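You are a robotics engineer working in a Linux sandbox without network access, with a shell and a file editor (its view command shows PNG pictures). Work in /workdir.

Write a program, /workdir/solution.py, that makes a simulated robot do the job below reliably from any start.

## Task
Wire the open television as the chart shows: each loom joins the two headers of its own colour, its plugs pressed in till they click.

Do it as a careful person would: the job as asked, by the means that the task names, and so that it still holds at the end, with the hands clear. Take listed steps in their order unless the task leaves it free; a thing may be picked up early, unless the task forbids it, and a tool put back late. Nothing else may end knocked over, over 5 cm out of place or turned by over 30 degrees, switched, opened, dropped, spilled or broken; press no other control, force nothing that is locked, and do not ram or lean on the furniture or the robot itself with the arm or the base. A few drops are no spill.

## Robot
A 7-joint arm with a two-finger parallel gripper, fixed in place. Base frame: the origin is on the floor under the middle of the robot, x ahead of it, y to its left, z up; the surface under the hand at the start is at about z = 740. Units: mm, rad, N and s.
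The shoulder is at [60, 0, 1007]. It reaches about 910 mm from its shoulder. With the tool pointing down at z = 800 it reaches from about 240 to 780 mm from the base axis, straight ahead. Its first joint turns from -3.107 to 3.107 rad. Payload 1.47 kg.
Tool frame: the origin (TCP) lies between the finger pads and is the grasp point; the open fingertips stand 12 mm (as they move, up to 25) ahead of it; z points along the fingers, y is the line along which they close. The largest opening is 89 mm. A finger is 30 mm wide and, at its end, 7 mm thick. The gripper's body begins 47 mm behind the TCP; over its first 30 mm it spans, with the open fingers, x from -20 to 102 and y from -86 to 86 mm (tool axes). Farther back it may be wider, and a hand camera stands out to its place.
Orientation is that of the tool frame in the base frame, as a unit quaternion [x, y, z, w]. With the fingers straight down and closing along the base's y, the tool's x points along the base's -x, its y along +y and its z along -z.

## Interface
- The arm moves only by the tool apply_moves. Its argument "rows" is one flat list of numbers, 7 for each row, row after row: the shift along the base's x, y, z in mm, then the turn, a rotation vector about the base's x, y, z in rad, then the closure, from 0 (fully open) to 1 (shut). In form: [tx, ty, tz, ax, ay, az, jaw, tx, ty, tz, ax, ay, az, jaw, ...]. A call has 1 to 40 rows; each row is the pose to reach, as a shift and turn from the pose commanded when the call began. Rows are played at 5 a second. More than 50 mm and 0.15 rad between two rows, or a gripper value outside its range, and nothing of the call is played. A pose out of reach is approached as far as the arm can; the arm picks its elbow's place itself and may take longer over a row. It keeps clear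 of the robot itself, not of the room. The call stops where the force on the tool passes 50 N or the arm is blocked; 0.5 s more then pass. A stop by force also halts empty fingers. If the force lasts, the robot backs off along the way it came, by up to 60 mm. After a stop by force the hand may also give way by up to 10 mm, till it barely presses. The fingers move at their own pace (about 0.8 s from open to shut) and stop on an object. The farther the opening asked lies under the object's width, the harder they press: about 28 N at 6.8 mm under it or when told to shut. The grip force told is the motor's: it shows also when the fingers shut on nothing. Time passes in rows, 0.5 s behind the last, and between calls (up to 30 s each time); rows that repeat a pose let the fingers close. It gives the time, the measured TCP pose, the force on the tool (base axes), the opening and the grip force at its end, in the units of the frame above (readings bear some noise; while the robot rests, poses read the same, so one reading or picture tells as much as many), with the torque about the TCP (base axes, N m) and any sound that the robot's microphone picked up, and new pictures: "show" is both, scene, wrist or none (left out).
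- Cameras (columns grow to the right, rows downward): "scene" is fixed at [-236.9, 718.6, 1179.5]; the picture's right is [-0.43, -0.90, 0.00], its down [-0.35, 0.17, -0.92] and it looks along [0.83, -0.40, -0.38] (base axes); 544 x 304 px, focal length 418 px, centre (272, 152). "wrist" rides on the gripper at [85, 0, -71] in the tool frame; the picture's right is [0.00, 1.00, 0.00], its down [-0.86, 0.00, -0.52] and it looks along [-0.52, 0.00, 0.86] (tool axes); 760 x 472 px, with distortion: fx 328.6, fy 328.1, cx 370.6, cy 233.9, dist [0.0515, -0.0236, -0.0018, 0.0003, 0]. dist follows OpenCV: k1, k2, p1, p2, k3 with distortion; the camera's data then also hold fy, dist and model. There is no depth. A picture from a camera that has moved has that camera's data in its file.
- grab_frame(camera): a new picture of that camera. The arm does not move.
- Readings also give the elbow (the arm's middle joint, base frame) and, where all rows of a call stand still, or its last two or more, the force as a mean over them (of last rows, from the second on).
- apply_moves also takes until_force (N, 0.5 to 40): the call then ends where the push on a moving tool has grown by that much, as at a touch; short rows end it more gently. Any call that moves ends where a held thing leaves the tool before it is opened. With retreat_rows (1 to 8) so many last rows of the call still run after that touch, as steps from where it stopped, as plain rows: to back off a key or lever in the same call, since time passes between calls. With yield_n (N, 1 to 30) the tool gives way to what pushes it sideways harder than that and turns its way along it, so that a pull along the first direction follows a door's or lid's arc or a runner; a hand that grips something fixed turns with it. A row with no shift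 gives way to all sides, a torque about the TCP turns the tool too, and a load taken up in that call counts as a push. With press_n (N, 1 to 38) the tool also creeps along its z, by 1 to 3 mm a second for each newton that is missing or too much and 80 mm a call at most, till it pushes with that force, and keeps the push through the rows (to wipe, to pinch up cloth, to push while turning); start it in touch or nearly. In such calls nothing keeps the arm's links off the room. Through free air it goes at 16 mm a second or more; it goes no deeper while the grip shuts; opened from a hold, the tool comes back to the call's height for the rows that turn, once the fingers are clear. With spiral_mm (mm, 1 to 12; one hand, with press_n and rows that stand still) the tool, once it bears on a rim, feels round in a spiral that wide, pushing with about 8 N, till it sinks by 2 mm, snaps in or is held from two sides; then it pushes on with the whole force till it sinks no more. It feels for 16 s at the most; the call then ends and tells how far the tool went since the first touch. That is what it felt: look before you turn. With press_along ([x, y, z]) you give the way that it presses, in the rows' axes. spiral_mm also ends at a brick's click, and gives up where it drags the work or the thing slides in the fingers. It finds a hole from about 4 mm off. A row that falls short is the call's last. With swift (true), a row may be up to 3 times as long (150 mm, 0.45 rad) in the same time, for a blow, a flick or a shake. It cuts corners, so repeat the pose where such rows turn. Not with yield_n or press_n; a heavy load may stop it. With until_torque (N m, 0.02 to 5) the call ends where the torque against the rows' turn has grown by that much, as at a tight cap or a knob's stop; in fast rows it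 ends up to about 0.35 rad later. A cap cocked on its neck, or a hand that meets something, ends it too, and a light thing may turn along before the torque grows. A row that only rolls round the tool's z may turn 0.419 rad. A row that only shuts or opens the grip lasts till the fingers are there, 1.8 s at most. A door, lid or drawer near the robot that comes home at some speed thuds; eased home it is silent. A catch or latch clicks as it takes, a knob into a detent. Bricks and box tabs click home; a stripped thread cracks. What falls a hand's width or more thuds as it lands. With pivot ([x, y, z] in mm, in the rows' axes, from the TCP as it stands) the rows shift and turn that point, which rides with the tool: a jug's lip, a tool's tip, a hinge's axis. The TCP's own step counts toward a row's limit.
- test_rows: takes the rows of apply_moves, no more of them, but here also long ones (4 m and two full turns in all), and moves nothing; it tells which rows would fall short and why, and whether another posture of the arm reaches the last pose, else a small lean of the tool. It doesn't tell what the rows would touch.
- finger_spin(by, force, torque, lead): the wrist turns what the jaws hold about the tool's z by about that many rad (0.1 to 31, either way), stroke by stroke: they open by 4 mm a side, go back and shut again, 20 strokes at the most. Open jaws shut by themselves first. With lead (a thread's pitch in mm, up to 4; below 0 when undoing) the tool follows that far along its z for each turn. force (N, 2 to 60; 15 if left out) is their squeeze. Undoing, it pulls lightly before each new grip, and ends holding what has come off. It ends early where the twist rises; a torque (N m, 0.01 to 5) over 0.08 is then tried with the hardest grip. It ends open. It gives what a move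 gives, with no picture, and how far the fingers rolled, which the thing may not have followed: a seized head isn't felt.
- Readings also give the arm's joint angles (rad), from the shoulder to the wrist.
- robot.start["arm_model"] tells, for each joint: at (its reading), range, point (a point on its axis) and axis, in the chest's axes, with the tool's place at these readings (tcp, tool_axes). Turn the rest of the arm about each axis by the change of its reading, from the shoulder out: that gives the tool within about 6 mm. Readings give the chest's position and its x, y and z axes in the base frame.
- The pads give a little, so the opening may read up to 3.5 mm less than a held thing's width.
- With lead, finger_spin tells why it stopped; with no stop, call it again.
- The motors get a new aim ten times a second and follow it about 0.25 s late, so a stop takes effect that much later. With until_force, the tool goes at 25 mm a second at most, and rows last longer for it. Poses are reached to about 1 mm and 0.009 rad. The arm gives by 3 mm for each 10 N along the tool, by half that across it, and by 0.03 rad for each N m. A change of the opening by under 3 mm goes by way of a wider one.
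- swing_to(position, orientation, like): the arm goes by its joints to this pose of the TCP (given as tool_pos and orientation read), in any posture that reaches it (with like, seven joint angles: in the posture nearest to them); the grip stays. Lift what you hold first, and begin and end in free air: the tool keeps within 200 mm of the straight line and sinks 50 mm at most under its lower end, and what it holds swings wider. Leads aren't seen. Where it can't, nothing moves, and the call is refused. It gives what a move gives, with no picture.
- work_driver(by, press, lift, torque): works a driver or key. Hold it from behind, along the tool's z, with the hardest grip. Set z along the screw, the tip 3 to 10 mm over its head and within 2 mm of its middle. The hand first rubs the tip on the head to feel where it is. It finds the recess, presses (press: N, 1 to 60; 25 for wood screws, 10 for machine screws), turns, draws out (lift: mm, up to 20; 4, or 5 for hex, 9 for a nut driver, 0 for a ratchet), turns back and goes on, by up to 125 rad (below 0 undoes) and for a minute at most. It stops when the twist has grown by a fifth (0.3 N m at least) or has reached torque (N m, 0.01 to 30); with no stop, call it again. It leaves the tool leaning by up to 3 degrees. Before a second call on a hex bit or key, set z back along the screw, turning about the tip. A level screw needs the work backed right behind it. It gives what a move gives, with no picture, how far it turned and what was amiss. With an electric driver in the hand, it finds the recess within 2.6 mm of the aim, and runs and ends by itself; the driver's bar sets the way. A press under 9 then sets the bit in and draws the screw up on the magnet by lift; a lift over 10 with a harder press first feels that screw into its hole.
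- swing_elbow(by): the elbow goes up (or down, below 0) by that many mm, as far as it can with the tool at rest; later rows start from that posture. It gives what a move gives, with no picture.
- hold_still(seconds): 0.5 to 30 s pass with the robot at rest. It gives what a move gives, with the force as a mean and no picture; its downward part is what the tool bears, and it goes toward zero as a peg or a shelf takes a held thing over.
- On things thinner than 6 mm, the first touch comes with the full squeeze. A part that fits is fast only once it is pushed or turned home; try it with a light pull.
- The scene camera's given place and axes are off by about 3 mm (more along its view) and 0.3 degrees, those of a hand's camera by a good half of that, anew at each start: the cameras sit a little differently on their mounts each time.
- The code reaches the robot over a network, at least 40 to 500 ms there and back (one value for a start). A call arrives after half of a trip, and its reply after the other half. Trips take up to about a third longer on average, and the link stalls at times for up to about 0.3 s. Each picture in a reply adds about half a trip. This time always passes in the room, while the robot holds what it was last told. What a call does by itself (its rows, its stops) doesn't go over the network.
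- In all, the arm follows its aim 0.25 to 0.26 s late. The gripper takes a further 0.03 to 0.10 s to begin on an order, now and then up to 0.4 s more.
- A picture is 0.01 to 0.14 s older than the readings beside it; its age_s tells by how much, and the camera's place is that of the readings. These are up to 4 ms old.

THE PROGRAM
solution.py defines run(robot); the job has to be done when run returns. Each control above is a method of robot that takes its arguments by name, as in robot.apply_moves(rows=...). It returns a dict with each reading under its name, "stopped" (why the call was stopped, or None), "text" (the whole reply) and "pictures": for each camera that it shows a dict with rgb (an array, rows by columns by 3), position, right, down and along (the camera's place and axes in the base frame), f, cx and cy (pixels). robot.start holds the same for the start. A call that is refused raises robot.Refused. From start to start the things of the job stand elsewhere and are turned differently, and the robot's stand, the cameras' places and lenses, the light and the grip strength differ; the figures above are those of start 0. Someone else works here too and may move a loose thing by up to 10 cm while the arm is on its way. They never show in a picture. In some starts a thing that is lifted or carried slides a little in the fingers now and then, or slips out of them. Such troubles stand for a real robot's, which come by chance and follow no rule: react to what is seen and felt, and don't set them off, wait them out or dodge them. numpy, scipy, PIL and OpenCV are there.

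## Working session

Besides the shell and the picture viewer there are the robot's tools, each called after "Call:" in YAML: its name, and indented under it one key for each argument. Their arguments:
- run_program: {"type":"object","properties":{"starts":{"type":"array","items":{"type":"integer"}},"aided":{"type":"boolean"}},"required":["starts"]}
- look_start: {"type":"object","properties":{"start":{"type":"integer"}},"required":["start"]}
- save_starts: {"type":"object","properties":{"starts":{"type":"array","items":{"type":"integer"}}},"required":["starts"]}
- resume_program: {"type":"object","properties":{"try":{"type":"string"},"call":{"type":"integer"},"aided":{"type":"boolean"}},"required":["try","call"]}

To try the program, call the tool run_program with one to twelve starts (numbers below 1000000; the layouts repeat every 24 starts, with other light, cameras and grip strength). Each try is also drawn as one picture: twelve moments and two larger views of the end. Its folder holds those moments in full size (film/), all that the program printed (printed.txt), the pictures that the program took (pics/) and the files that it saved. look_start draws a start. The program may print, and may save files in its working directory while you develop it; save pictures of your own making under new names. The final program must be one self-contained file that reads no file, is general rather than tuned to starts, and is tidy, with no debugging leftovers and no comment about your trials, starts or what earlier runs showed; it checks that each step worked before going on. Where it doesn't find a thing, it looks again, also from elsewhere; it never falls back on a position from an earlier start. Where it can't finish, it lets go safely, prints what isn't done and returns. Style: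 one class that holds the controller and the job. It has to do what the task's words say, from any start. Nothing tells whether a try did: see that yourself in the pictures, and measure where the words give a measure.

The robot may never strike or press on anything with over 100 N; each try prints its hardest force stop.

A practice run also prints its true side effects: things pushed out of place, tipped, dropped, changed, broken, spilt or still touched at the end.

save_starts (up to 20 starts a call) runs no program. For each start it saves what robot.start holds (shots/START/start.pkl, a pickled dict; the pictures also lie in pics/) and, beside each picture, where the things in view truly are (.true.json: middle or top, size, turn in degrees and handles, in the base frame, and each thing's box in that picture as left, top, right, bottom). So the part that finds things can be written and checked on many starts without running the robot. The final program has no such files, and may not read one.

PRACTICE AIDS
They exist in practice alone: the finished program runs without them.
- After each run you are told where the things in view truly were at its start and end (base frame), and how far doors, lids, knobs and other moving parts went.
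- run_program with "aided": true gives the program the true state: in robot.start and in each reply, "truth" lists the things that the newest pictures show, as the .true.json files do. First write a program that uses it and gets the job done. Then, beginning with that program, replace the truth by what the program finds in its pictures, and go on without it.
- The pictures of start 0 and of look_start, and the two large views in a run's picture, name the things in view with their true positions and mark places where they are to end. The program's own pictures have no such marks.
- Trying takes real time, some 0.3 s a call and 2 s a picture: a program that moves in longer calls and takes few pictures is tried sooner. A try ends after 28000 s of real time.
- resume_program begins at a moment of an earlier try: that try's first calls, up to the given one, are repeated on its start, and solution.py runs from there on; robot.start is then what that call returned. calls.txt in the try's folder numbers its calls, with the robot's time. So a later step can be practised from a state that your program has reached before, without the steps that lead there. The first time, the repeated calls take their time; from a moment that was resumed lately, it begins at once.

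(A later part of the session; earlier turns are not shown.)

```bash
cd /workdir && wc -l src/* dev.py dv.py && cat build.sh && cat src/10_head.py src/20_geom.py src/25_hand.py
```

```text
   64 src/10_head.py
   96 src/20_geom.py
   42 src/25_hand.py
  105 src/30_pic.py
   85 src/35_colour.py
  118 src/40_plug.py
  103 src/45_lead.py
   51 src/50_grip.py
  234 src/60_ctrl.py
   60 src/65_know.py
   95 src/70_plan.py
  127 src/75_act.py
   25 src/80_job.py
    3 src/99_run.py
   52 dev.py
  109 dv.py
 1369 total
#!/bin/bash
cat src/[1-8]*.py > core.py
if [ "$1" = dev ]; then cat core.py dev.py > solution.py; else cat core.py src/99_run.py > solution.py; fi
python -c "import ast;ast.parse(open('solution.py').read())" && wc -l solution.py
"""Wire the open television: plug each loom into the two headers of its own colour.

Lengths are in mm, angles in rad and poses are 4 x 4 matrices. Once the television is found, all is
told in the bench frame: its origin is on the table under the middle of the set, x runs along the
set's long side, y points to the chart and z up. In a plug's frame x runs along its width, the lead
leaves along y and the nose points along -z.
"""
import itertools
from types import SimpleNamespace

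import cv2
import numpy as np
from scipy import ndimage
from scipy.optimize import least_squares
from scipy.spatial import cKDTree
from scipy.spatial.transform import Rotation

# The parts.
WIDTH = {"yellow": 14, "blue": 24, "white": 24, "orange": 18, "green": 14, "red": 14}
HEADERS = {
    "yellow": ((135, -12), (78, -94)),
    "blue": ((-12, 92), (52, 38)),
    "white": ((-52, -22), (40, -12)),
    "orange": ((130, 40), (0, -92)),
    "green": ((70, -52), (-78, -92)),
    "red": ((-140, 92), (-52, 34)),
}
LENGTH = {"yellow": 202, "blue": 191, "white": 191, "orange": 272, "green": 252, "red": 202}
# For each colour: four hues in degrees between which it fades in and out, and its least saturation.
HUES = {"yellow": (35, 41, 56, 66, 0.55), "blue": (202, 212, 232, 245, 0.46), "orange": (8, 14, 24, 29, 0.6),
        "green": (105, 118, 145, 165, 0.35), "red": (-25, -10, 7, 13, 0.47)}
MAT_COLOUR = np.array([0.39, 0.45, 0.51])
LEAD_RADIUS, LEAD_STEP, LEAD_ROOT = 1.8, 4.0, np.array([0.0, 4.5, 6.0])
BODY = np.array([0.0, 0.0, 3.0])
TABLE_Z, MAT_Z, BOARD_Z, RIM_Z, SEAT_Z = 740.0, 7.0, 24.0, 33.0, 37.0
TABLE, MAT, PLATE = (-490, 490, -205, 235), (-450, 450, -160, 160), (-190, 190, -118, 118)
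GREEN_BOARDS = ((20, 165, -66, 59), (-170, -100, 77, 107), (-52, 80, 77, 107), (-38, 38, -104, -80))
POWER_BOARD = (-166, -32, -55, 61)
TRANSFORMER, LABEL = (-126, -98, -6, 20), (-442, -358, -158, -136)
FIXED_PARTS = (
    (*MAT, MAT_Z), (*PLATE, 20), (*POWER_BOARD, BOARD_Z), *((*board, BOARD_Z) for board in GREEN_BOARDS),
    (*TRANSFORMER, 40), (-146, -114, 35, 48, 40), (-116, -84, -44, -32, 40), (-150, -134, -29, -13, 40),
    (-162, -153, 30, 46, 34), (-156, -140, 1, 17, 31), (-98, -90, 39, 47, 34), (-90, -82, -3, 19, 34),
    (81, 107, -7, 18, 31), (128, 158, -59, -37, 31),
    (-168, -62, -109, -78, 24), (-163, -103, -105, -83, 31), (-139, -124, -101, -85, 37),
    (62, 168, -109, -78, 24), (103, 163, -105, -83, 31), (124, 139, -101, -85, 37),
    *((x - 22, x + 22, side * y - 14, side * y + 14, 15) for side in (1, -1)
      for x, y in ((-390, 104), (-320, 99), (-250, 99), (250, 104), (320, 129), (390, 139))),
    *((x - WIDTH[colour] / 2 - 1.5, x + WIDTH[colour] / 2 + 1.5, y - 6, y + 6, RIM_Z)
      for colour in HEADERS for x, y in HEADERS[colour]),
)
CHART_FOOT, CHART_SLOPE, WALL_Y = 148.0, 3.0, 270.0
RELIEF_HALF = (700, 400)

# The robot.
SHOULDER = np.array([60.0, 0.0, 1007.0])
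UPPER_ARM, FOREARM, WRIST_OFFSET, HAND_LENGTH = 297.7, 351.2, 76.0, 247.0
REACH = 643.0
TIP, STAND_OFF, HOVER = 25.0, 40.0, 40.0
FULL_OPENING = 89.0
DOWN = np.diag([1.0, -1.0, -1.0])
UP = np.array([0.0, 0.0, 1.0])


# ---------------------------------------------------------------------------------------- geometry

def unit(v):
    return v / np.maximum(np.linalg.norm(v, axis=-1, keepdims=True), 1e-9)


def dot(a, b):
    return (a * b).sum(-1)


def wrap(angle):
    return (angle + np.pi) % (2 * np.pi) - np.pi


def ramp(x, zero, one):
    return np.clip((x - zero) / (one - zero), 0, 1)


def grid(*axes):
    """All combinations of the values given, one in each row."""
    return np.stack(np.meshgrid(*axes, indexing="ij"), -1).reshape(-1, len(axes)).astype(float)


def rot(vector):
    vector = np.asarray(vector, float)
    return Rotation.from_rotvec(vector.reshape(-1, 3)).as_matrix().reshape(vector.shape + (3,))


def about(axis, angle):
    return rot(np.multiply.outer(angle, np.eye(3)["xyz".index(axis)]))


def rotvec(matrix):
    return Rotation.from_matrix(matrix).as_rotvec()


def pose(turn=None, place=(0, 0, 0)):
    turn = np.eye(3) if turn is None else turn
    place = np.asarray(place, float)
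    out = np.zeros(np.broadcast_shapes(turn.shape[:-2], place.shape[:-1]) + (4, 4))
    out[..., :3, :3], out[..., :3, 3], out[..., 3, 3] = turn, place, 1
    return out


def inverse(frame):
    return np.linalg.inv(frame)


def carry(frame, points):
    """Points given in a frame (or in each of many), told in the frame's parent."""
    points = np.asarray(points, float)
    place = frame[..., None, :3, 3] if points.ndim > 1 else frame[..., :3, 3]
    return points @ np.swapaxes(frame[..., :3, :3], -1, -2) + place


def shifted(frame, shift):
    return pose(place=shift) @ frame


def apart(frame, other):
    return np.linalg.norm(frame[..., :3, 3] - other[..., :3, 3], axis=-1)


def lean_and_heading(tool):
    """A tool's turn as a lean (rotation vector) that follows a turn about the vertical."""
    axis = np.cross(-UP, tool[..., :3, 2])
    lean = unit(axis) * np.arccos(np.clip(-tool[..., 2, 2], -1, 1))[..., None]
    level = rot(-lean) @ tool[..., :3, :3]
    return lean, np.arctan2(level[..., 1, 0], level[..., 0, 0])


def tool_turn(lean, heading):
    return rot(lean) @ about("z", heading) @ DOWN


def inside(points, box, margin=0.0):
    x, y = points[..., 0], points[..., 1]
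    return (x > box[0] - margin) & (x < box[1] + margin) & (y > box[2] - margin) & (y < box[3] + margin)


def arm_posture(tool, shoulder):
    """With the elbow up: the distance from the shoulder to the wrist, and the last joint's angle."""
    along = tool[..., :3, 2]
    flange = tool[..., :3, 3] - HAND_LENGTH * along - shoulder
    forearm = flange
    for _ in range(3):
        offset = unit(forearm - dot(forearm, along)[..., None] * along)
        wrist = flange - WRIST_OFFSET * offset
        span, out = np.linalg.norm(wrist, axis=-1, keepdims=True), unit(wrist)
        run = (span ** 2 + FOREARM ** 2 - UPPER_ARM ** 2) / (2 * span)
        rise = np.sqrt(np.maximum(FOREARM ** 2 - run ** 2, 0))
        forearm = run * out - rise * unit(UP - out[..., 2:] * out)
    across = tool[..., :3, 0]
    return span[..., 0], np.arctan2(dot(np.cross(offset, across), along), dot(offset, across))


def finger_sections(opening):
    """One finger as boxes in the tool frame: half width in x, then the spans in y and in z."""
    tip = np.interp(opening, (24, 40, 60, FULL_OPENING), (TIP, 24.0, 20.7, 12.3))
    pad = opening / 2
    return ((15, pad, pad + 7, tip - 21, tip), (15, pad, pad + 13, tip - 43, tip - 21),
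            (19, pad, pad + 18, tip - 60, tip - 43), (19, pad, pad + 36, tip - 75, tip - 60))


def hand_points(opening):
    """Points on the underside of the fingers, the gripper's body and the camera (tool frame)."""
    parts = []
    for index, (half, inner, outer, _, front) in enumerate(finger_sections(opening)):
        across = np.linspace(-half, half, 3 if index else 11)
        parts += [grid(across, (-outer, outer) if index else (-outer, -inner, inner, outer), (front,))]
    parts += [grid((-20, 20), (-opening / 2 - 45, opening / 2 + 45), (-47,)),
              grid((-42, 42), (-70, 70), (-80, -150)), grid((-60, 60), (-60, 60), (-250,)),
              grid((65, 102), (-25, 25), (-52,)), grid((116,), (-25, 25), (-80, -105))]
    return np.vstack(parts)


def fixed_relief():
    """The heights of the fixed things over the table, in cells of 1 mm."""
    cells = level_patch((0, 0, 0), *RELIEF_HALF, 1)
    relief = np.zeros(cells.shape[:2], np.float32)
    for *box, height in FIXED_PARTS:
        relief = np.maximum(relief, height * inside(cells, box))
    x, y = cells[..., 0], cells[..., 1]
    chart = np.where(abs(x) < 225, np.clip((y - CHART_FOOT) * CHART_SLOPE, 0, 330), 0)
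    return np.maximum(relief, np.where(y > WALL_Y, 1000, chart)).astype(np.float32)


def height_at(relief, points):
    cell = np.clip(np.rint(points[..., :2]).astype(int) + RELIEF_HALF, 0, 2 * np.array(RELIEF_HALF))
    return relief[cell[..., 1], cell[..., 0]]


def clearance(relief, tools, points):
    """For each tool pose, how high the lowest of the given tool points stands over the relief."""
    placed = carry(tools, points)
    return (placed[..., 2] - height_at(relief, placed)).min(-1)
```

```bash
cd /workdir && cat src/30_pic.py src/35_colour.py src/40_plug.py src/45_lead.py
```

```text
# ---------------------------------------------------------------------------------------- pictures

def make_view(picture, frame):
    """A picture freed of its lens's distortion, with its camera's pose told in the given frame."""
    lens = np.array([[picture["f"], 0, picture["cx"]],
                     [0, picture.get("fy", picture["f"]), picture["cy"]], [0, 0, 1]], float)
    rgb = np.asarray(picture["rgb"], np.float32)
    maps = cv2.initUndistortRectifyMap(lens, np.array(picture.get("dist", np.zeros(5)), float), None,
                                       lens, rgb.shape[1::-1], cv2.CV_32FC1)
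    rgb = cv2.remap(rgb, *maps, cv2.INTER_CUBIC, borderMode=cv2.BORDER_REPLICATE)
    seen = cv2.remap(np.ones(rgb.shape[:2], np.float32), *maps, cv2.INTER_NEAREST)
    axes = np.array([picture["right"], picture["down"], picture["along"]], float).T
    given = pose(Rotation.from_matrix(axes).as_matrix(), picture["position"])
    return SimpleNamespace(rgb=np.clip(cv2.GaussianBlur(rgb, (0, 0), 0.5), 0, 255), seen=seen,
                           lens=lens, camera=inverse(frame) @ given)


def project(view, points):
    local = (points - view.camera[:3, 3]) @ (view.camera[:3, :3] @ view.lens.T)
    return local[..., :2] / np.maximum(local[..., 2:], 1e-3)


def sample(image, pixels):
    """An image's values at any array of pixel places; zero outside it."""
    flat = np.clip(pixels, -9, 9999).reshape(-1, 2).astype(np.float32)
    block = np.zeros((-(-len(flat) // 1024) * 1024, 2), np.float32)
    block[:len(flat)] = flat
    values = cv2.remap(image, block.reshape(-1, 1024, 2), None, cv2.INTER_LINEAR)
    return values.reshape((-1,) + image.shape[2:])[:len(flat)].reshape(pixels.shape[:-1] + image.shape[2:])


def showing(views, place):
    """Those of the views in which a place and its near surroundings lie."""
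    near = place + grid(*[(-7, 7)] * 3)
    return [view for view in views if sample(view.seen, project(view, near)).mean() > 0.8]


def level_patch(centre, half_x, half_y, step):
    """A level grid of points round a centre; rows follow y and columns x."""
    nx, ny = round(half_x / step), round(half_y / step)
    x, y = np.meshgrid(np.arange(-nx, nx + 1) * step, np.arange(-ny, ny + 1) * step)
    return np.stack([x, y, 0 * x], -1) + np.asarray(centre, float)


def hsv(rgb):
    return cv2.split(cv2.cvtColor(rgb.astype(np.float32) / 255, cv2.COLOR_RGB2HSV))


def find_set(views, centre, span, step, headings):
    """The television's pose that best explains the green and orange boards in view, and how well."""
    floor = level_patch((*centre, BOARD_Z), span + 240, span + 240, step)
    found, weight = 0, 0
    for view in views:
        hue, sat, val = hsv(view.rgb)
        green = ramp(abs(hue - 112), 45, 30) * ramp(sat, 0.2, 0.4) * ramp(val, 0.08, 0.15)
        orange = ramp(abs(hue - 30), 16, 10) * ramp(sat, 0.55, 0.72) * ramp(val, 0.15, 0.25)
        pixels = project(view, floor)
        seen = sample(view.seen, pixels)[..., None]
        found = found + sample(np.dstack([green, orange]), pixels) * seen
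        weight = weight + seen
    found = (found / np.maximum(weight, 1)).astype(np.float32)
    window = level_patch((0, 0, 0), 240, 240, step)
    best = (-1.0, None)
    for heading in headings:
        local = window @ about("z", heading)
        body = inside(local, (-200, 200, -130, 130))
        parts = sum(inside(local, box) for box in GREEN_BOARDS), inside(local, POWER_BOARD)
        model = np.dstack([part / part.sum() - (body > part) / (body > part).sum() for part in parts])
        score = cv2.matchTemplate(found, (model * (0.7, 0.3)).astype(np.float32), cv2.TM_CCORR)
        row, column = np.array(np.unravel_index(score.argmax(), score.shape)) + len(window) // 2
        if score.max() > best[0]:
            best = score.max(), pose(about("z", heading), (*floor[row, column, :2], 0))
    return best


def rim_match(view, colour, place, span, step):
    """How well a header's rim fits the view for each shift of its place; None if it is out of sight."""
    half_x, half_y = WIDTH[colour] / 2 + 3, 7.5
    model = level_patch((0, 0, 0), half_x, half_y, step)
    extra = round(span / step) * step
    pixels = project(view, level_patch((*place, RIM_Z), *(model[-1, -1, :2] + extra), step))
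    if sample(view.seen, project(view, model + (*place, RIM_Z))).min() < 0.9:
        return None
    patch = np.log(sample(view.rgb, pixels) + 15)
    x, y = abs(model[..., 0]) - WIDTH[colour] / 2, abs(model[..., 1])
    inner, outer = np.maximum(x + 1.8, y - 2.8), np.maximum(x - 1.05, y - 5.55)
    score = 0
    for depth, sign in ((inner, 1), (outer, -1)):
        step_up = sign * depth * np.exp(-(depth / max(0.6, 1.5 * step)) ** 2)
        ends = x + 4.6 > y
        for side in (ends & (model[..., 0] > 0), ends & (model[..., 0] < 0),
                     ~ends & (model[..., 1] > 0), ~ends & (model[..., 1] < 0)):
            high, low = np.maximum(step_up, 0) * side, np.maximum(-step_up, 0) * side
            kernel = (high / high.sum() - low / low.sum()).astype(np.float32)
            jump = np.array([cv2.matchTemplate(layer, kernel, cv2.TM_CCORR) for layer in cv2.split(patch)])
            size = jump.mean(0) if sign > 0 else np.sqrt((jump ** 2).mean(0))
            score = score + size / (abs(size) + 0.2) / 8
    return score


def peak(score, step):
    """The shift (x, y) at which a square map of scores is highest."""
    return (np.array(np.unravel_index(score.argmax(), score.shape))[::-1] - len(score) // 2) * step


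def mat_colour(views):
    """The colour that the mat has in the views."""
    places = np.vstack([grid(np.arange(-200, 201, 10), (-145, 145), (MAT_Z,)),
                        grid((-260, -230, 230, 260), np.arange(-70, 71, 10), (MAT_Z,))])
    pixels = [project(view, places) for view in views]
    return np.median(np.vstack([sample(view.rgb, at)[sample(view.seen, at) > 0.9]
                                for view, at in zip(views, pixels)]), 0)


def develop(view, balance):
    """Add to a view the strength and direction of its edges, and each pixel's likeness to each loom."""
    rgb = view.rgb - np.maximum(view.rgb - 205, 0) - 50 * np.log(1 - np.maximum(view.rgb - 205, 0) / 52)
    rgb *= balance
    places = grid(np.arange(-440, 441, 8), np.arange(-150, 151, 8), (MAT_Z,))
    boards = inside(places, GREEN_BOARDS[0], -5) | inside(places, POWER_BOARD, -5)
    places[boards, 2] = BOARD_Z
    pixels = project(view, places[boards | ~inside(places, PLATE, 15)])
    levels = sample(rgb[..., 1], pixels)[sample(view.seen, pixels) > 0.9]
    rgb *= MAT_COLOUR[1] / max(np.percentile(levels if len(levels) > 30 else rgb[..., 1], 60), 1e-3)
    logs = np.log(rgb + 0.08)
    dx, dy = cv2.Scharr(logs, -1, 1, 0) / 32, cv2.Scharr(logs, -1, 0, 1) / 32
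    size = np.sqrt((dx * dx + dy * dy).mean(2)) + 1e-6
    ridge = cv2.dilate(size, np.ones((3, 3)))
    view.edges = (np.dstack([(dx * dx - dy * dy).mean(2), 2 * (dx * dy).mean(2), size * size])
                  * (view.seen / (ridge * (ridge + 0.05)))[..., None])
    view.likeness = {colour: (255 * np.array(likeness(view, rgb, colour))).astype(np.uint8) for colour in WIDTH}
    view.clues = {}


def covered(view, boxes):
    """A mask of the pixels that show any of the upright boxes (spans in x, y and z)."""
    mask = np.zeros(view.seen.shape, np.float32)
    for box in boxes:
        points = grid(np.linspace(*box[:2], 25), np.linspace(*box[2:4], 13), box[4:])
        points = points[dot(points - view.camera[:3, 3], view.camera[:3, 2]) > 10]
        if len(points) > 2:
            cv2.fillConvexPoly(mask, cv2.convexHull(np.rint(project(view, points)).astype(np.int32)), 1)
    return mask


def likeness(view, rgb, colour):
    """For each pixel from 0 to 1: whether it may be of the colour, and whether it surely is a loom's."""
    hue, sat, val = hsv(rgb * 255)
    half = WIDTH[colour] / 2 + 1.7
    twins = [(x - half, x + half, y - 6.2, y + 6.2, BOARD_Z, RIM_Z) for x, y in HEADERS[colour]]
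    doubt = covered(view, twins + [(*TRANSFORMER, BOARD_Z, 40)] * (colour == "yellow"))
    if colour == "white":
        red, green, blue = cv2.split(rgb / (val[..., None] + 1e-3))
        may = (ramp(red - blue, -0.16, -0.08) * ramp(red - blue, 0.36, 0.24)
               * ramp(abs(green - (red + blue) / 2), 0.2, 0.1) * ramp(val, 0.25, 0.4))
        steel = covered(view, [(-184, 184, -112, 112, 20)]) - covered(
            view, [(*board, BOARD_Z) for board in (POWER_BOARD, *GREEN_BOARDS)])
        room = (1 - covered(view, [(*MAT, MAT_Z)])) * ramp(cv2.blur(may, (91, 91)), 0.2, 0.4)
        doubt += np.maximum(steel, 0) + room + covered(view, [(*LABEL, MAT_Z)])
    else:
        first, low, high, last, least = HUES[colour]
        hue = (hue - first + 60) % 360 + first - 60
        may = ramp(hue, first, low) * ramp(hue, last, high) * ramp(sat, least - 0.1, least + 0.05)
        may *= ramp(val, 0.08, 0.16)
        if colour == "green":
            doubt += covered(view, [(*board, 20, BOARD_Z) for board in GREEN_BOARDS]) * ramp(val, 0.65, 0.45)
    return may, may * ramp(doubt, 1, 0)


def clues(view, colour, blur):
    """Layers that speak for a loom's part: the pixels' colour, then the edges that border on it."""
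    if colour not in view.clues:
        may, sure = view.likeness[colour] / np.float32(255)
        hidden = np.max([view.likeness[other][1] for other in WIDTH if other != colour], 0) / np.float32(255)
        view.clues = {colour: np.dstack([
            view.seen * (1.1 * sure - 0.1 - 0.9 * (1 - may) * (1 - 0.8 * hidden)),
            view.edges * cv2.dilate(cv2.blur(may, (3, 3)), np.ones((5, 5)))[..., None]])}
    if blur not in view.clues:
        view.clues = {colour: view.clues[colour], blur: cv2.GaussianBlur(view.clues[colour], (0, 0), blur)}
        view.clues[blur][..., 1:] *= np.hypot(1, 1.2 * blur)
    return view.clues[blur]


def edge_support(values, run):
    """How strongly sampled clues show an edge that runs in the given direction of the picture."""
    x, y = run[..., 0], run[..., 1]
    aligned = (values[..., 1] * (y * y - x * x) - 2 * values[..., 2] * x * y) / (x * x + y * y + 1e-6)
    return np.maximum(1.4 * aligned - 0.4 * values[..., 3], 0)


# ------------------------------------------------------------------------------------------- plugs

def box_samples(count):
    """For the three near faces and nine edges of a box seen from its positive corner: points on them."""
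    along, inner = (np.arange(count) + 0.5) / count * 1.8 - 0.9, np.linspace(-0.68, 0.68, count - 1)
    faces = [np.roll(grid((1,), inner, inner), axis, 1) for axis in range(3)]
    edges = [np.roll(grid(along, (b,), (c,)), axis, 1) for axis in range(3) for b, c in ((1, -1), (-1, 1), (1, 1))]
    return np.vstack(faces).astype(np.float32), np.vstack(edges).astype(np.float32)


def plug_boxes(colour):
    """The middle and the half sizes of a plug's body, its nose and the first bit of its lead."""
    half = WIDTH[colour] / 2
    return np.array([[(0, 0, 3), (half, 4.5, 7)], [(0, 0, -7), (half - 2, 2.6, 3)], [(0, 10, 6), (1.5, 3, 1.5)]],
                    np.float32)


def plug_corners(colour):
    return np.vstack([middle + half * grid(*[(-1, 1)] * 3) for middle, half in plug_boxes(colour)[:2]])


def plug_support(view, colour, poses, blur):
    """How well a plug at each of the poses explains the colours and the edges in a view."""
    turn = np.swapaxes(poses[:, :3, :3], 1, 2).astype(np.float32)
    offset = (poses[:, :3, 3] - view.camera[:3, 3]).astype(np.float32)
    to_pixels = (view.camera[:3, :3] @ view.lens.T).astype(np.float32)
    axes, origin = turn @ to_pixels, offset @ to_pixels
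    sight = -unit(dot(turn, offset[:, None]))
    sight = np.where(sight < 0, sight - 1e-4, sight + 1e-4)[:, None]
    runs = axes[..., :2] - axes[..., 2:] * (origin[:, :2] / origin[:, 2:])[:, None]
    scale = view.lens[0, 0] / max(np.median(origin[:, 2]), 60)
    layers = clues(view, colour, max(round(2 * blur * scale), 1) / 2)
    boxes = plug_boxes(colour)
    score = 0
    for index, (middle, half) in enumerate(boxes):
        faces, edges = BOX_SAMPLES[index > 0]
        points = middle + np.vstack([faces, edges]) * (half - 0.15) * np.sign(sight)
        pixels = points @ axes + origin[:, None]
        values = sample(layers, pixels[..., :2] / np.maximum(pixels[..., 2:], 1))
        if index:
            near, reach = (boxes[0, 0] - points) / sight, boxes[0, 1] / abs(sight)
            enter, leave = near - reach, near + reach
            values *= (np.maximum(np.maximum(enter[..., 0], enter[..., 1]), enter[..., 2]) - 0.5
                       > np.minimum(np.minimum(leave[..., 0], leave[..., 1]), leave[..., 2]))[..., None]
        colours = values[:, :len(faces), 0].reshape(len(poses), 3, -1).mean(2)
        lines = edge_support(values[:, len(faces):].reshape(len(poses), 3, -1, 4), runs[:, :, None]).mean(2)
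        score += dot(colours, 4 * half.prod() / half * abs(sight[:, 0]))
        score += dot(lines, 24 * half * np.sqrt(abs(1 - sight[:, 0] ** 2)))
    return score / (20 * WIDTH[colour] + 130)


def plug_score(views, colour, poses, blur, relief):
    corners = carry(poses, plug_corners(colour))
    sunk = np.maximum((height_at(relief, corners) - corners[..., 2]).max(1) - 1, 0)
    support = sum(plug_support(view, colour, poses, blur) for view in views) / len(views)
    return support - 0.03 * sunk + 0.015 * (poses[:, 2, 2] - 1)


def climb(poses, score, random, spreads, brood=40):
    """Improve each pose by rounds of random steps, as wide in mm as the spreads say."""
    for spread in spreads:
        steps = random.normal(0, spread, (len(poses), brood, 6)) * random.uniform(0.3, 1.2, (len(poses), brood, 1))
        steps[:, 0] = 0
        trials = poses[:, None] @ pose(rot(steps[..., 3:] / 7), steps[..., :3])
        scores = score(trials.reshape(-1, 4, 4)).reshape(len(poses), brood)
        best = np.take_along_axis(steps, np.argsort(-scores)[:, :5, None], 1)
        step = (0.4, 0.25, 0.15, 0.1, 0.1) @ best
        poses = poses @ pose(rot(step[:, 3:] / 7), step[:, :3])
    scores = score(poses)
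    order = np.argsort(-scores)
    return poses[order], scores[order]


def fit_plug(views, colour, seeds, relief, random):
    """The plug that best explains the views, sought from the given poses."""
    views = showing(views, seeds[:, :3, 3].mean(0))
    if len(views) < 2:
        return SimpleNamespace(pose=seeds[0], score=0.0)

    def at(blur):
        return lambda poses: plug_score(views, colour, poses, blur, relief)

    poses, _ = climb(climb(seeds, at(1.5), random, ())[0][:16], at(1.5), random, (1.8, 1.5, 1.2, 0.9), 24)
    body = pose(place=plug_boxes(colour)[0, 0])
    flips = body @ pose(Rotation.create_group("O").as_matrix()) @ inverse(body)
    poses, _ = climb(poses[:6], at(0.8), random, (0.9, 0.7, 0.5))
    others = climb(poses[0] @ flips, at(0.8), random, ())[0][:8]
    poses, _ = climb(np.concatenate([poses[1:3], others]), at(0.8), random, (0.7, 0.5, 0.4), 30)
    poses, scores = climb(poses[:3], at(0.4), random, (0.4, 0.3, 0.25, 0.2, 0.15))
    return SimpleNamespace(pose=poses[0], score=scores[0])


def any_turn(place, random, count=1200):
    """Poses round a place: turned every way, and half of them nearly upright."""
    turns = Rotation.from_quat(random.normal(size=(count, 4))).as_matrix()
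    turns[::2] = rot(random.normal(0, 0.2, (count // 2, 3))) @ about("z", random.uniform(0, 2 * np.pi, count // 2))
    return pose(turns, place + random.normal(0, 1.2, (count, 3))) @ pose(place=(0, 0, -2))


def blobs(views, colour, box, relief, count):
    """The places in a box (spans in x and y) where all views show a lump of the colour."""
    ground = level_patch((np.mean(box[:2]), np.mean(box[2:]), 0), np.ptp(box[:2]) / 2, np.ptp(box[2:]) / 2, 3)
    cells = (ground + np.arange(4, 66, 3)[:, None, None, None] * UP).astype(np.float32)
    total, weight = 0, 0.5
    for view in views:
        scale = view.lens[0, 0] / max(dot(ground.mean((0, 1)) + 25 * UP - view.camera[:3, 3], view.camera[:3, 2]), 100)
        pixels = project(view, cells)
        seen = sample(view.seen, pixels)
        total = total + seen * np.log(0.55 + 0.45 * sample(clues(view, colour, round(3 * scale))[..., 0], pixels))
        weight = weight + seen
    score = np.exp((total - 0.5) / weight) * (cells[..., 2] > height_at(relief, cells) + 3) * (weight > 2.4)
    tops = (score == ndimage.maximum_filter(score, (9, 7, 7))) & (score > 0.4)
    return cells[tops][np.argsort(-score[tops])[:count]]


BOX_SAMPLES = box_samples(4), box_samples(3)


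# ------------------------------------------------------------------------------------------- leads

def lead_support(views, colour, points, runs):
    """How well a lead through each point, running the given way, explains the views: -1 to 1."""
    total, weight = 0, 0
    for view in views:
        sight = points - view.camera[:3, 3]
        scale = view.lens[0, 0] / max(dot(sight[0], view.camera[:3, 2]), 60)
        layers = clues(view, colour, max(round(0.7 * scale), 1))
        side = LEAD_RADIUS * unit(np.cross(runs, sight))
        pixels = project(view, np.stack([points, points + side, points - side, points + runs]))
        values = sample(layers, pixels[:3])
        flanks = edge_support(values[1:], pixels[3] - pixels[0])
        seen = sample(view.seen, pixels[0])
        total = total + np.maximum(0.6 * values[0, :, 0] + 0.6 * flanks.min(0) + 0.3 * flanks.mean(0), -0.4)
        weight = weight + seen
    return total / np.maximum(weight, 2)


def trace_lead(views, colour, relief, plug, other=None):
    """Follow the lead from a plug, to the other if that is known: its points and the support for each."""
    bends = np.vstack([[(0, 0)]] + [size * np.column_stack([np.cos(turn), np.sin(turn)]) for size, turn in (
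        (0.13, np.arange(6) * np.pi / 3), (0.28, (np.arange(8) + 0.5) * np.pi / 4), (0.5, np.arange(8) * np.pi / 4))])
    effort = 1.1 * dot(bends, bends)
    points, runs, scores = carry(plug, LEAD_ROOT)[None], plug[None, :3, 1], np.zeros(1)
    body, half = plug_boxes(colour)[0]
    history = []
    for left in np.arange(LENGTH[colour] - LEAD_STEP, -LEAD_STEP / 2, -LEAD_STEP):
        side = unit(np.cross(runs, (0.01, 0.02, 1)))
        runs = unit(runs[:, None] + bends @ np.stack([side, np.cross(side, runs)], 1)).reshape(-1, 3)
        parents = np.repeat(np.arange(len(points)), len(bends))
        points = points[parents] + LEAD_STEP * runs
        support = lead_support(views, colour, points - LEAD_STEP / 2 * runs, runs)
        sunk = np.maximum(height_at(relief, points) - points[:, 2], 0) * inside(points, MAT)
        scores = (scores[:, None] - effort).ravel() + support - 0.2 * sunk - 0.1 * runs[:, 2] ** 2
        for end in (plug, other)[:1 + (other is not None)]:
            scores -= 0.8 * (abs(carry(inverse(end), points) - body) < half).all(1)
        if other is not None:
            stub = min(left, 10)
            way = np.linalg.norm(points - carry(other, LEAD_ROOT + (0, stub, 0)), axis=1)
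            scores -= 0.15 * np.maximum(way + stub - left - 2, 0)
        order = np.argsort(-scores)[:1500]
        cells = np.rint(np.column_stack([points[order] / 1.5, runs[order] * 3])) @ (307.0 ** np.arange(6))
        kept = order[np.sort(np.unique(cells, return_index=True)[1])[:150]]
        points, runs, scores = points[kept], runs[kept], scores[kept]
        history.append((points, support[kept], parents[kept]))
    path, index = [], 0
    for points, support, parents in history[::-1]:
        path.append((*points[index], support[index]))
        index = parents[index]
    path = np.array(path[::-1])
    return path[:, :3], path[:, 3]


def plugs_at_end(lead, random, count=3000):
    """Poses that a plug may have at the end of a traced lead."""
    index = random.integers(len(lead) - 5, len(lead), count)
    back = unit(unit(lead[index - 2] - lead[index]) + random.normal(0, 0.2, (count, 3)))
    up = UP + random.normal(0, 1, (count, 3)) * random.choice((0.25, 5), (count, 1))
    across = unit(np.cross(back, up))
    roots = lead[index] - back * random.uniform(0, 8, (count, 1))
    return pose(np.stack([across, back, np.cross(across, back)], -1), roots) @ pose(place=-LEAD_ROOT)


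def find_loom(views, colour, box, seated, relief, random):
    """A loom's loose plugs and its lead, given the plugs that are seated; `sure` if all fits together."""
    found = []

    def consider(seeds):
        plug = fit_plug(views, colour, seeds, relief, random)
        if plug.score > 0.3 and all(apart(plug.pose, seat) > 11 for seat in seated):
            ranked = sorted(found + [plug], key=lambda one: -one.score)
            found[:] = [one for rank, one in enumerate(ranked)
                        if all(apart(one.pose, better.pose) > 11 for better in ranked[:rank])]

    def joined(plugs):
        ends = seated + [plug.pose for plug in plugs]
        lead, support = trace_lead(views, colour, relief, *ends)
        least = min([plug.score for plug in plugs] + [1])
        worst = ndimage.uniform_filter1d(support, 12).min()
        return SimpleNamespace(plugs=ends[len(seated):], lead=lead, support=support,
                               score=least + 0.5 * support.mean() + 0.3 * worst,
                               sure=len(ends) == 2 and least > 0.42 and support.mean() > 0.4 and worst > 0)

    loose = 2 - len(seated)
    if not loose:
        return joined([])
    for place in blobs(views, colour, box, relief, 4):
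        if all(np.linalg.norm(place - seat[:3, 3]) > 14 for seat in seated) and sum(
                plug.score > 0.75 for plug in found) < loose:
            consider(any_turn(place, random))
    if not seated and not found:
        return None
    best = joined(found[:loose])
    if best.sure and best.score > 1.2:
        return best
    first = found[:loose - 1]
    half = joined(first)
    consider(plugs_at_end(half.lead, random))
    whole = [joined(first + [plug]) for plug in found[:3] if all(apart(plug.pose, one.pose) > 11 for one in first)]
    return max([loom for loom in whole if loom.sure] or [half], key=lambda loom: loom.score)
```

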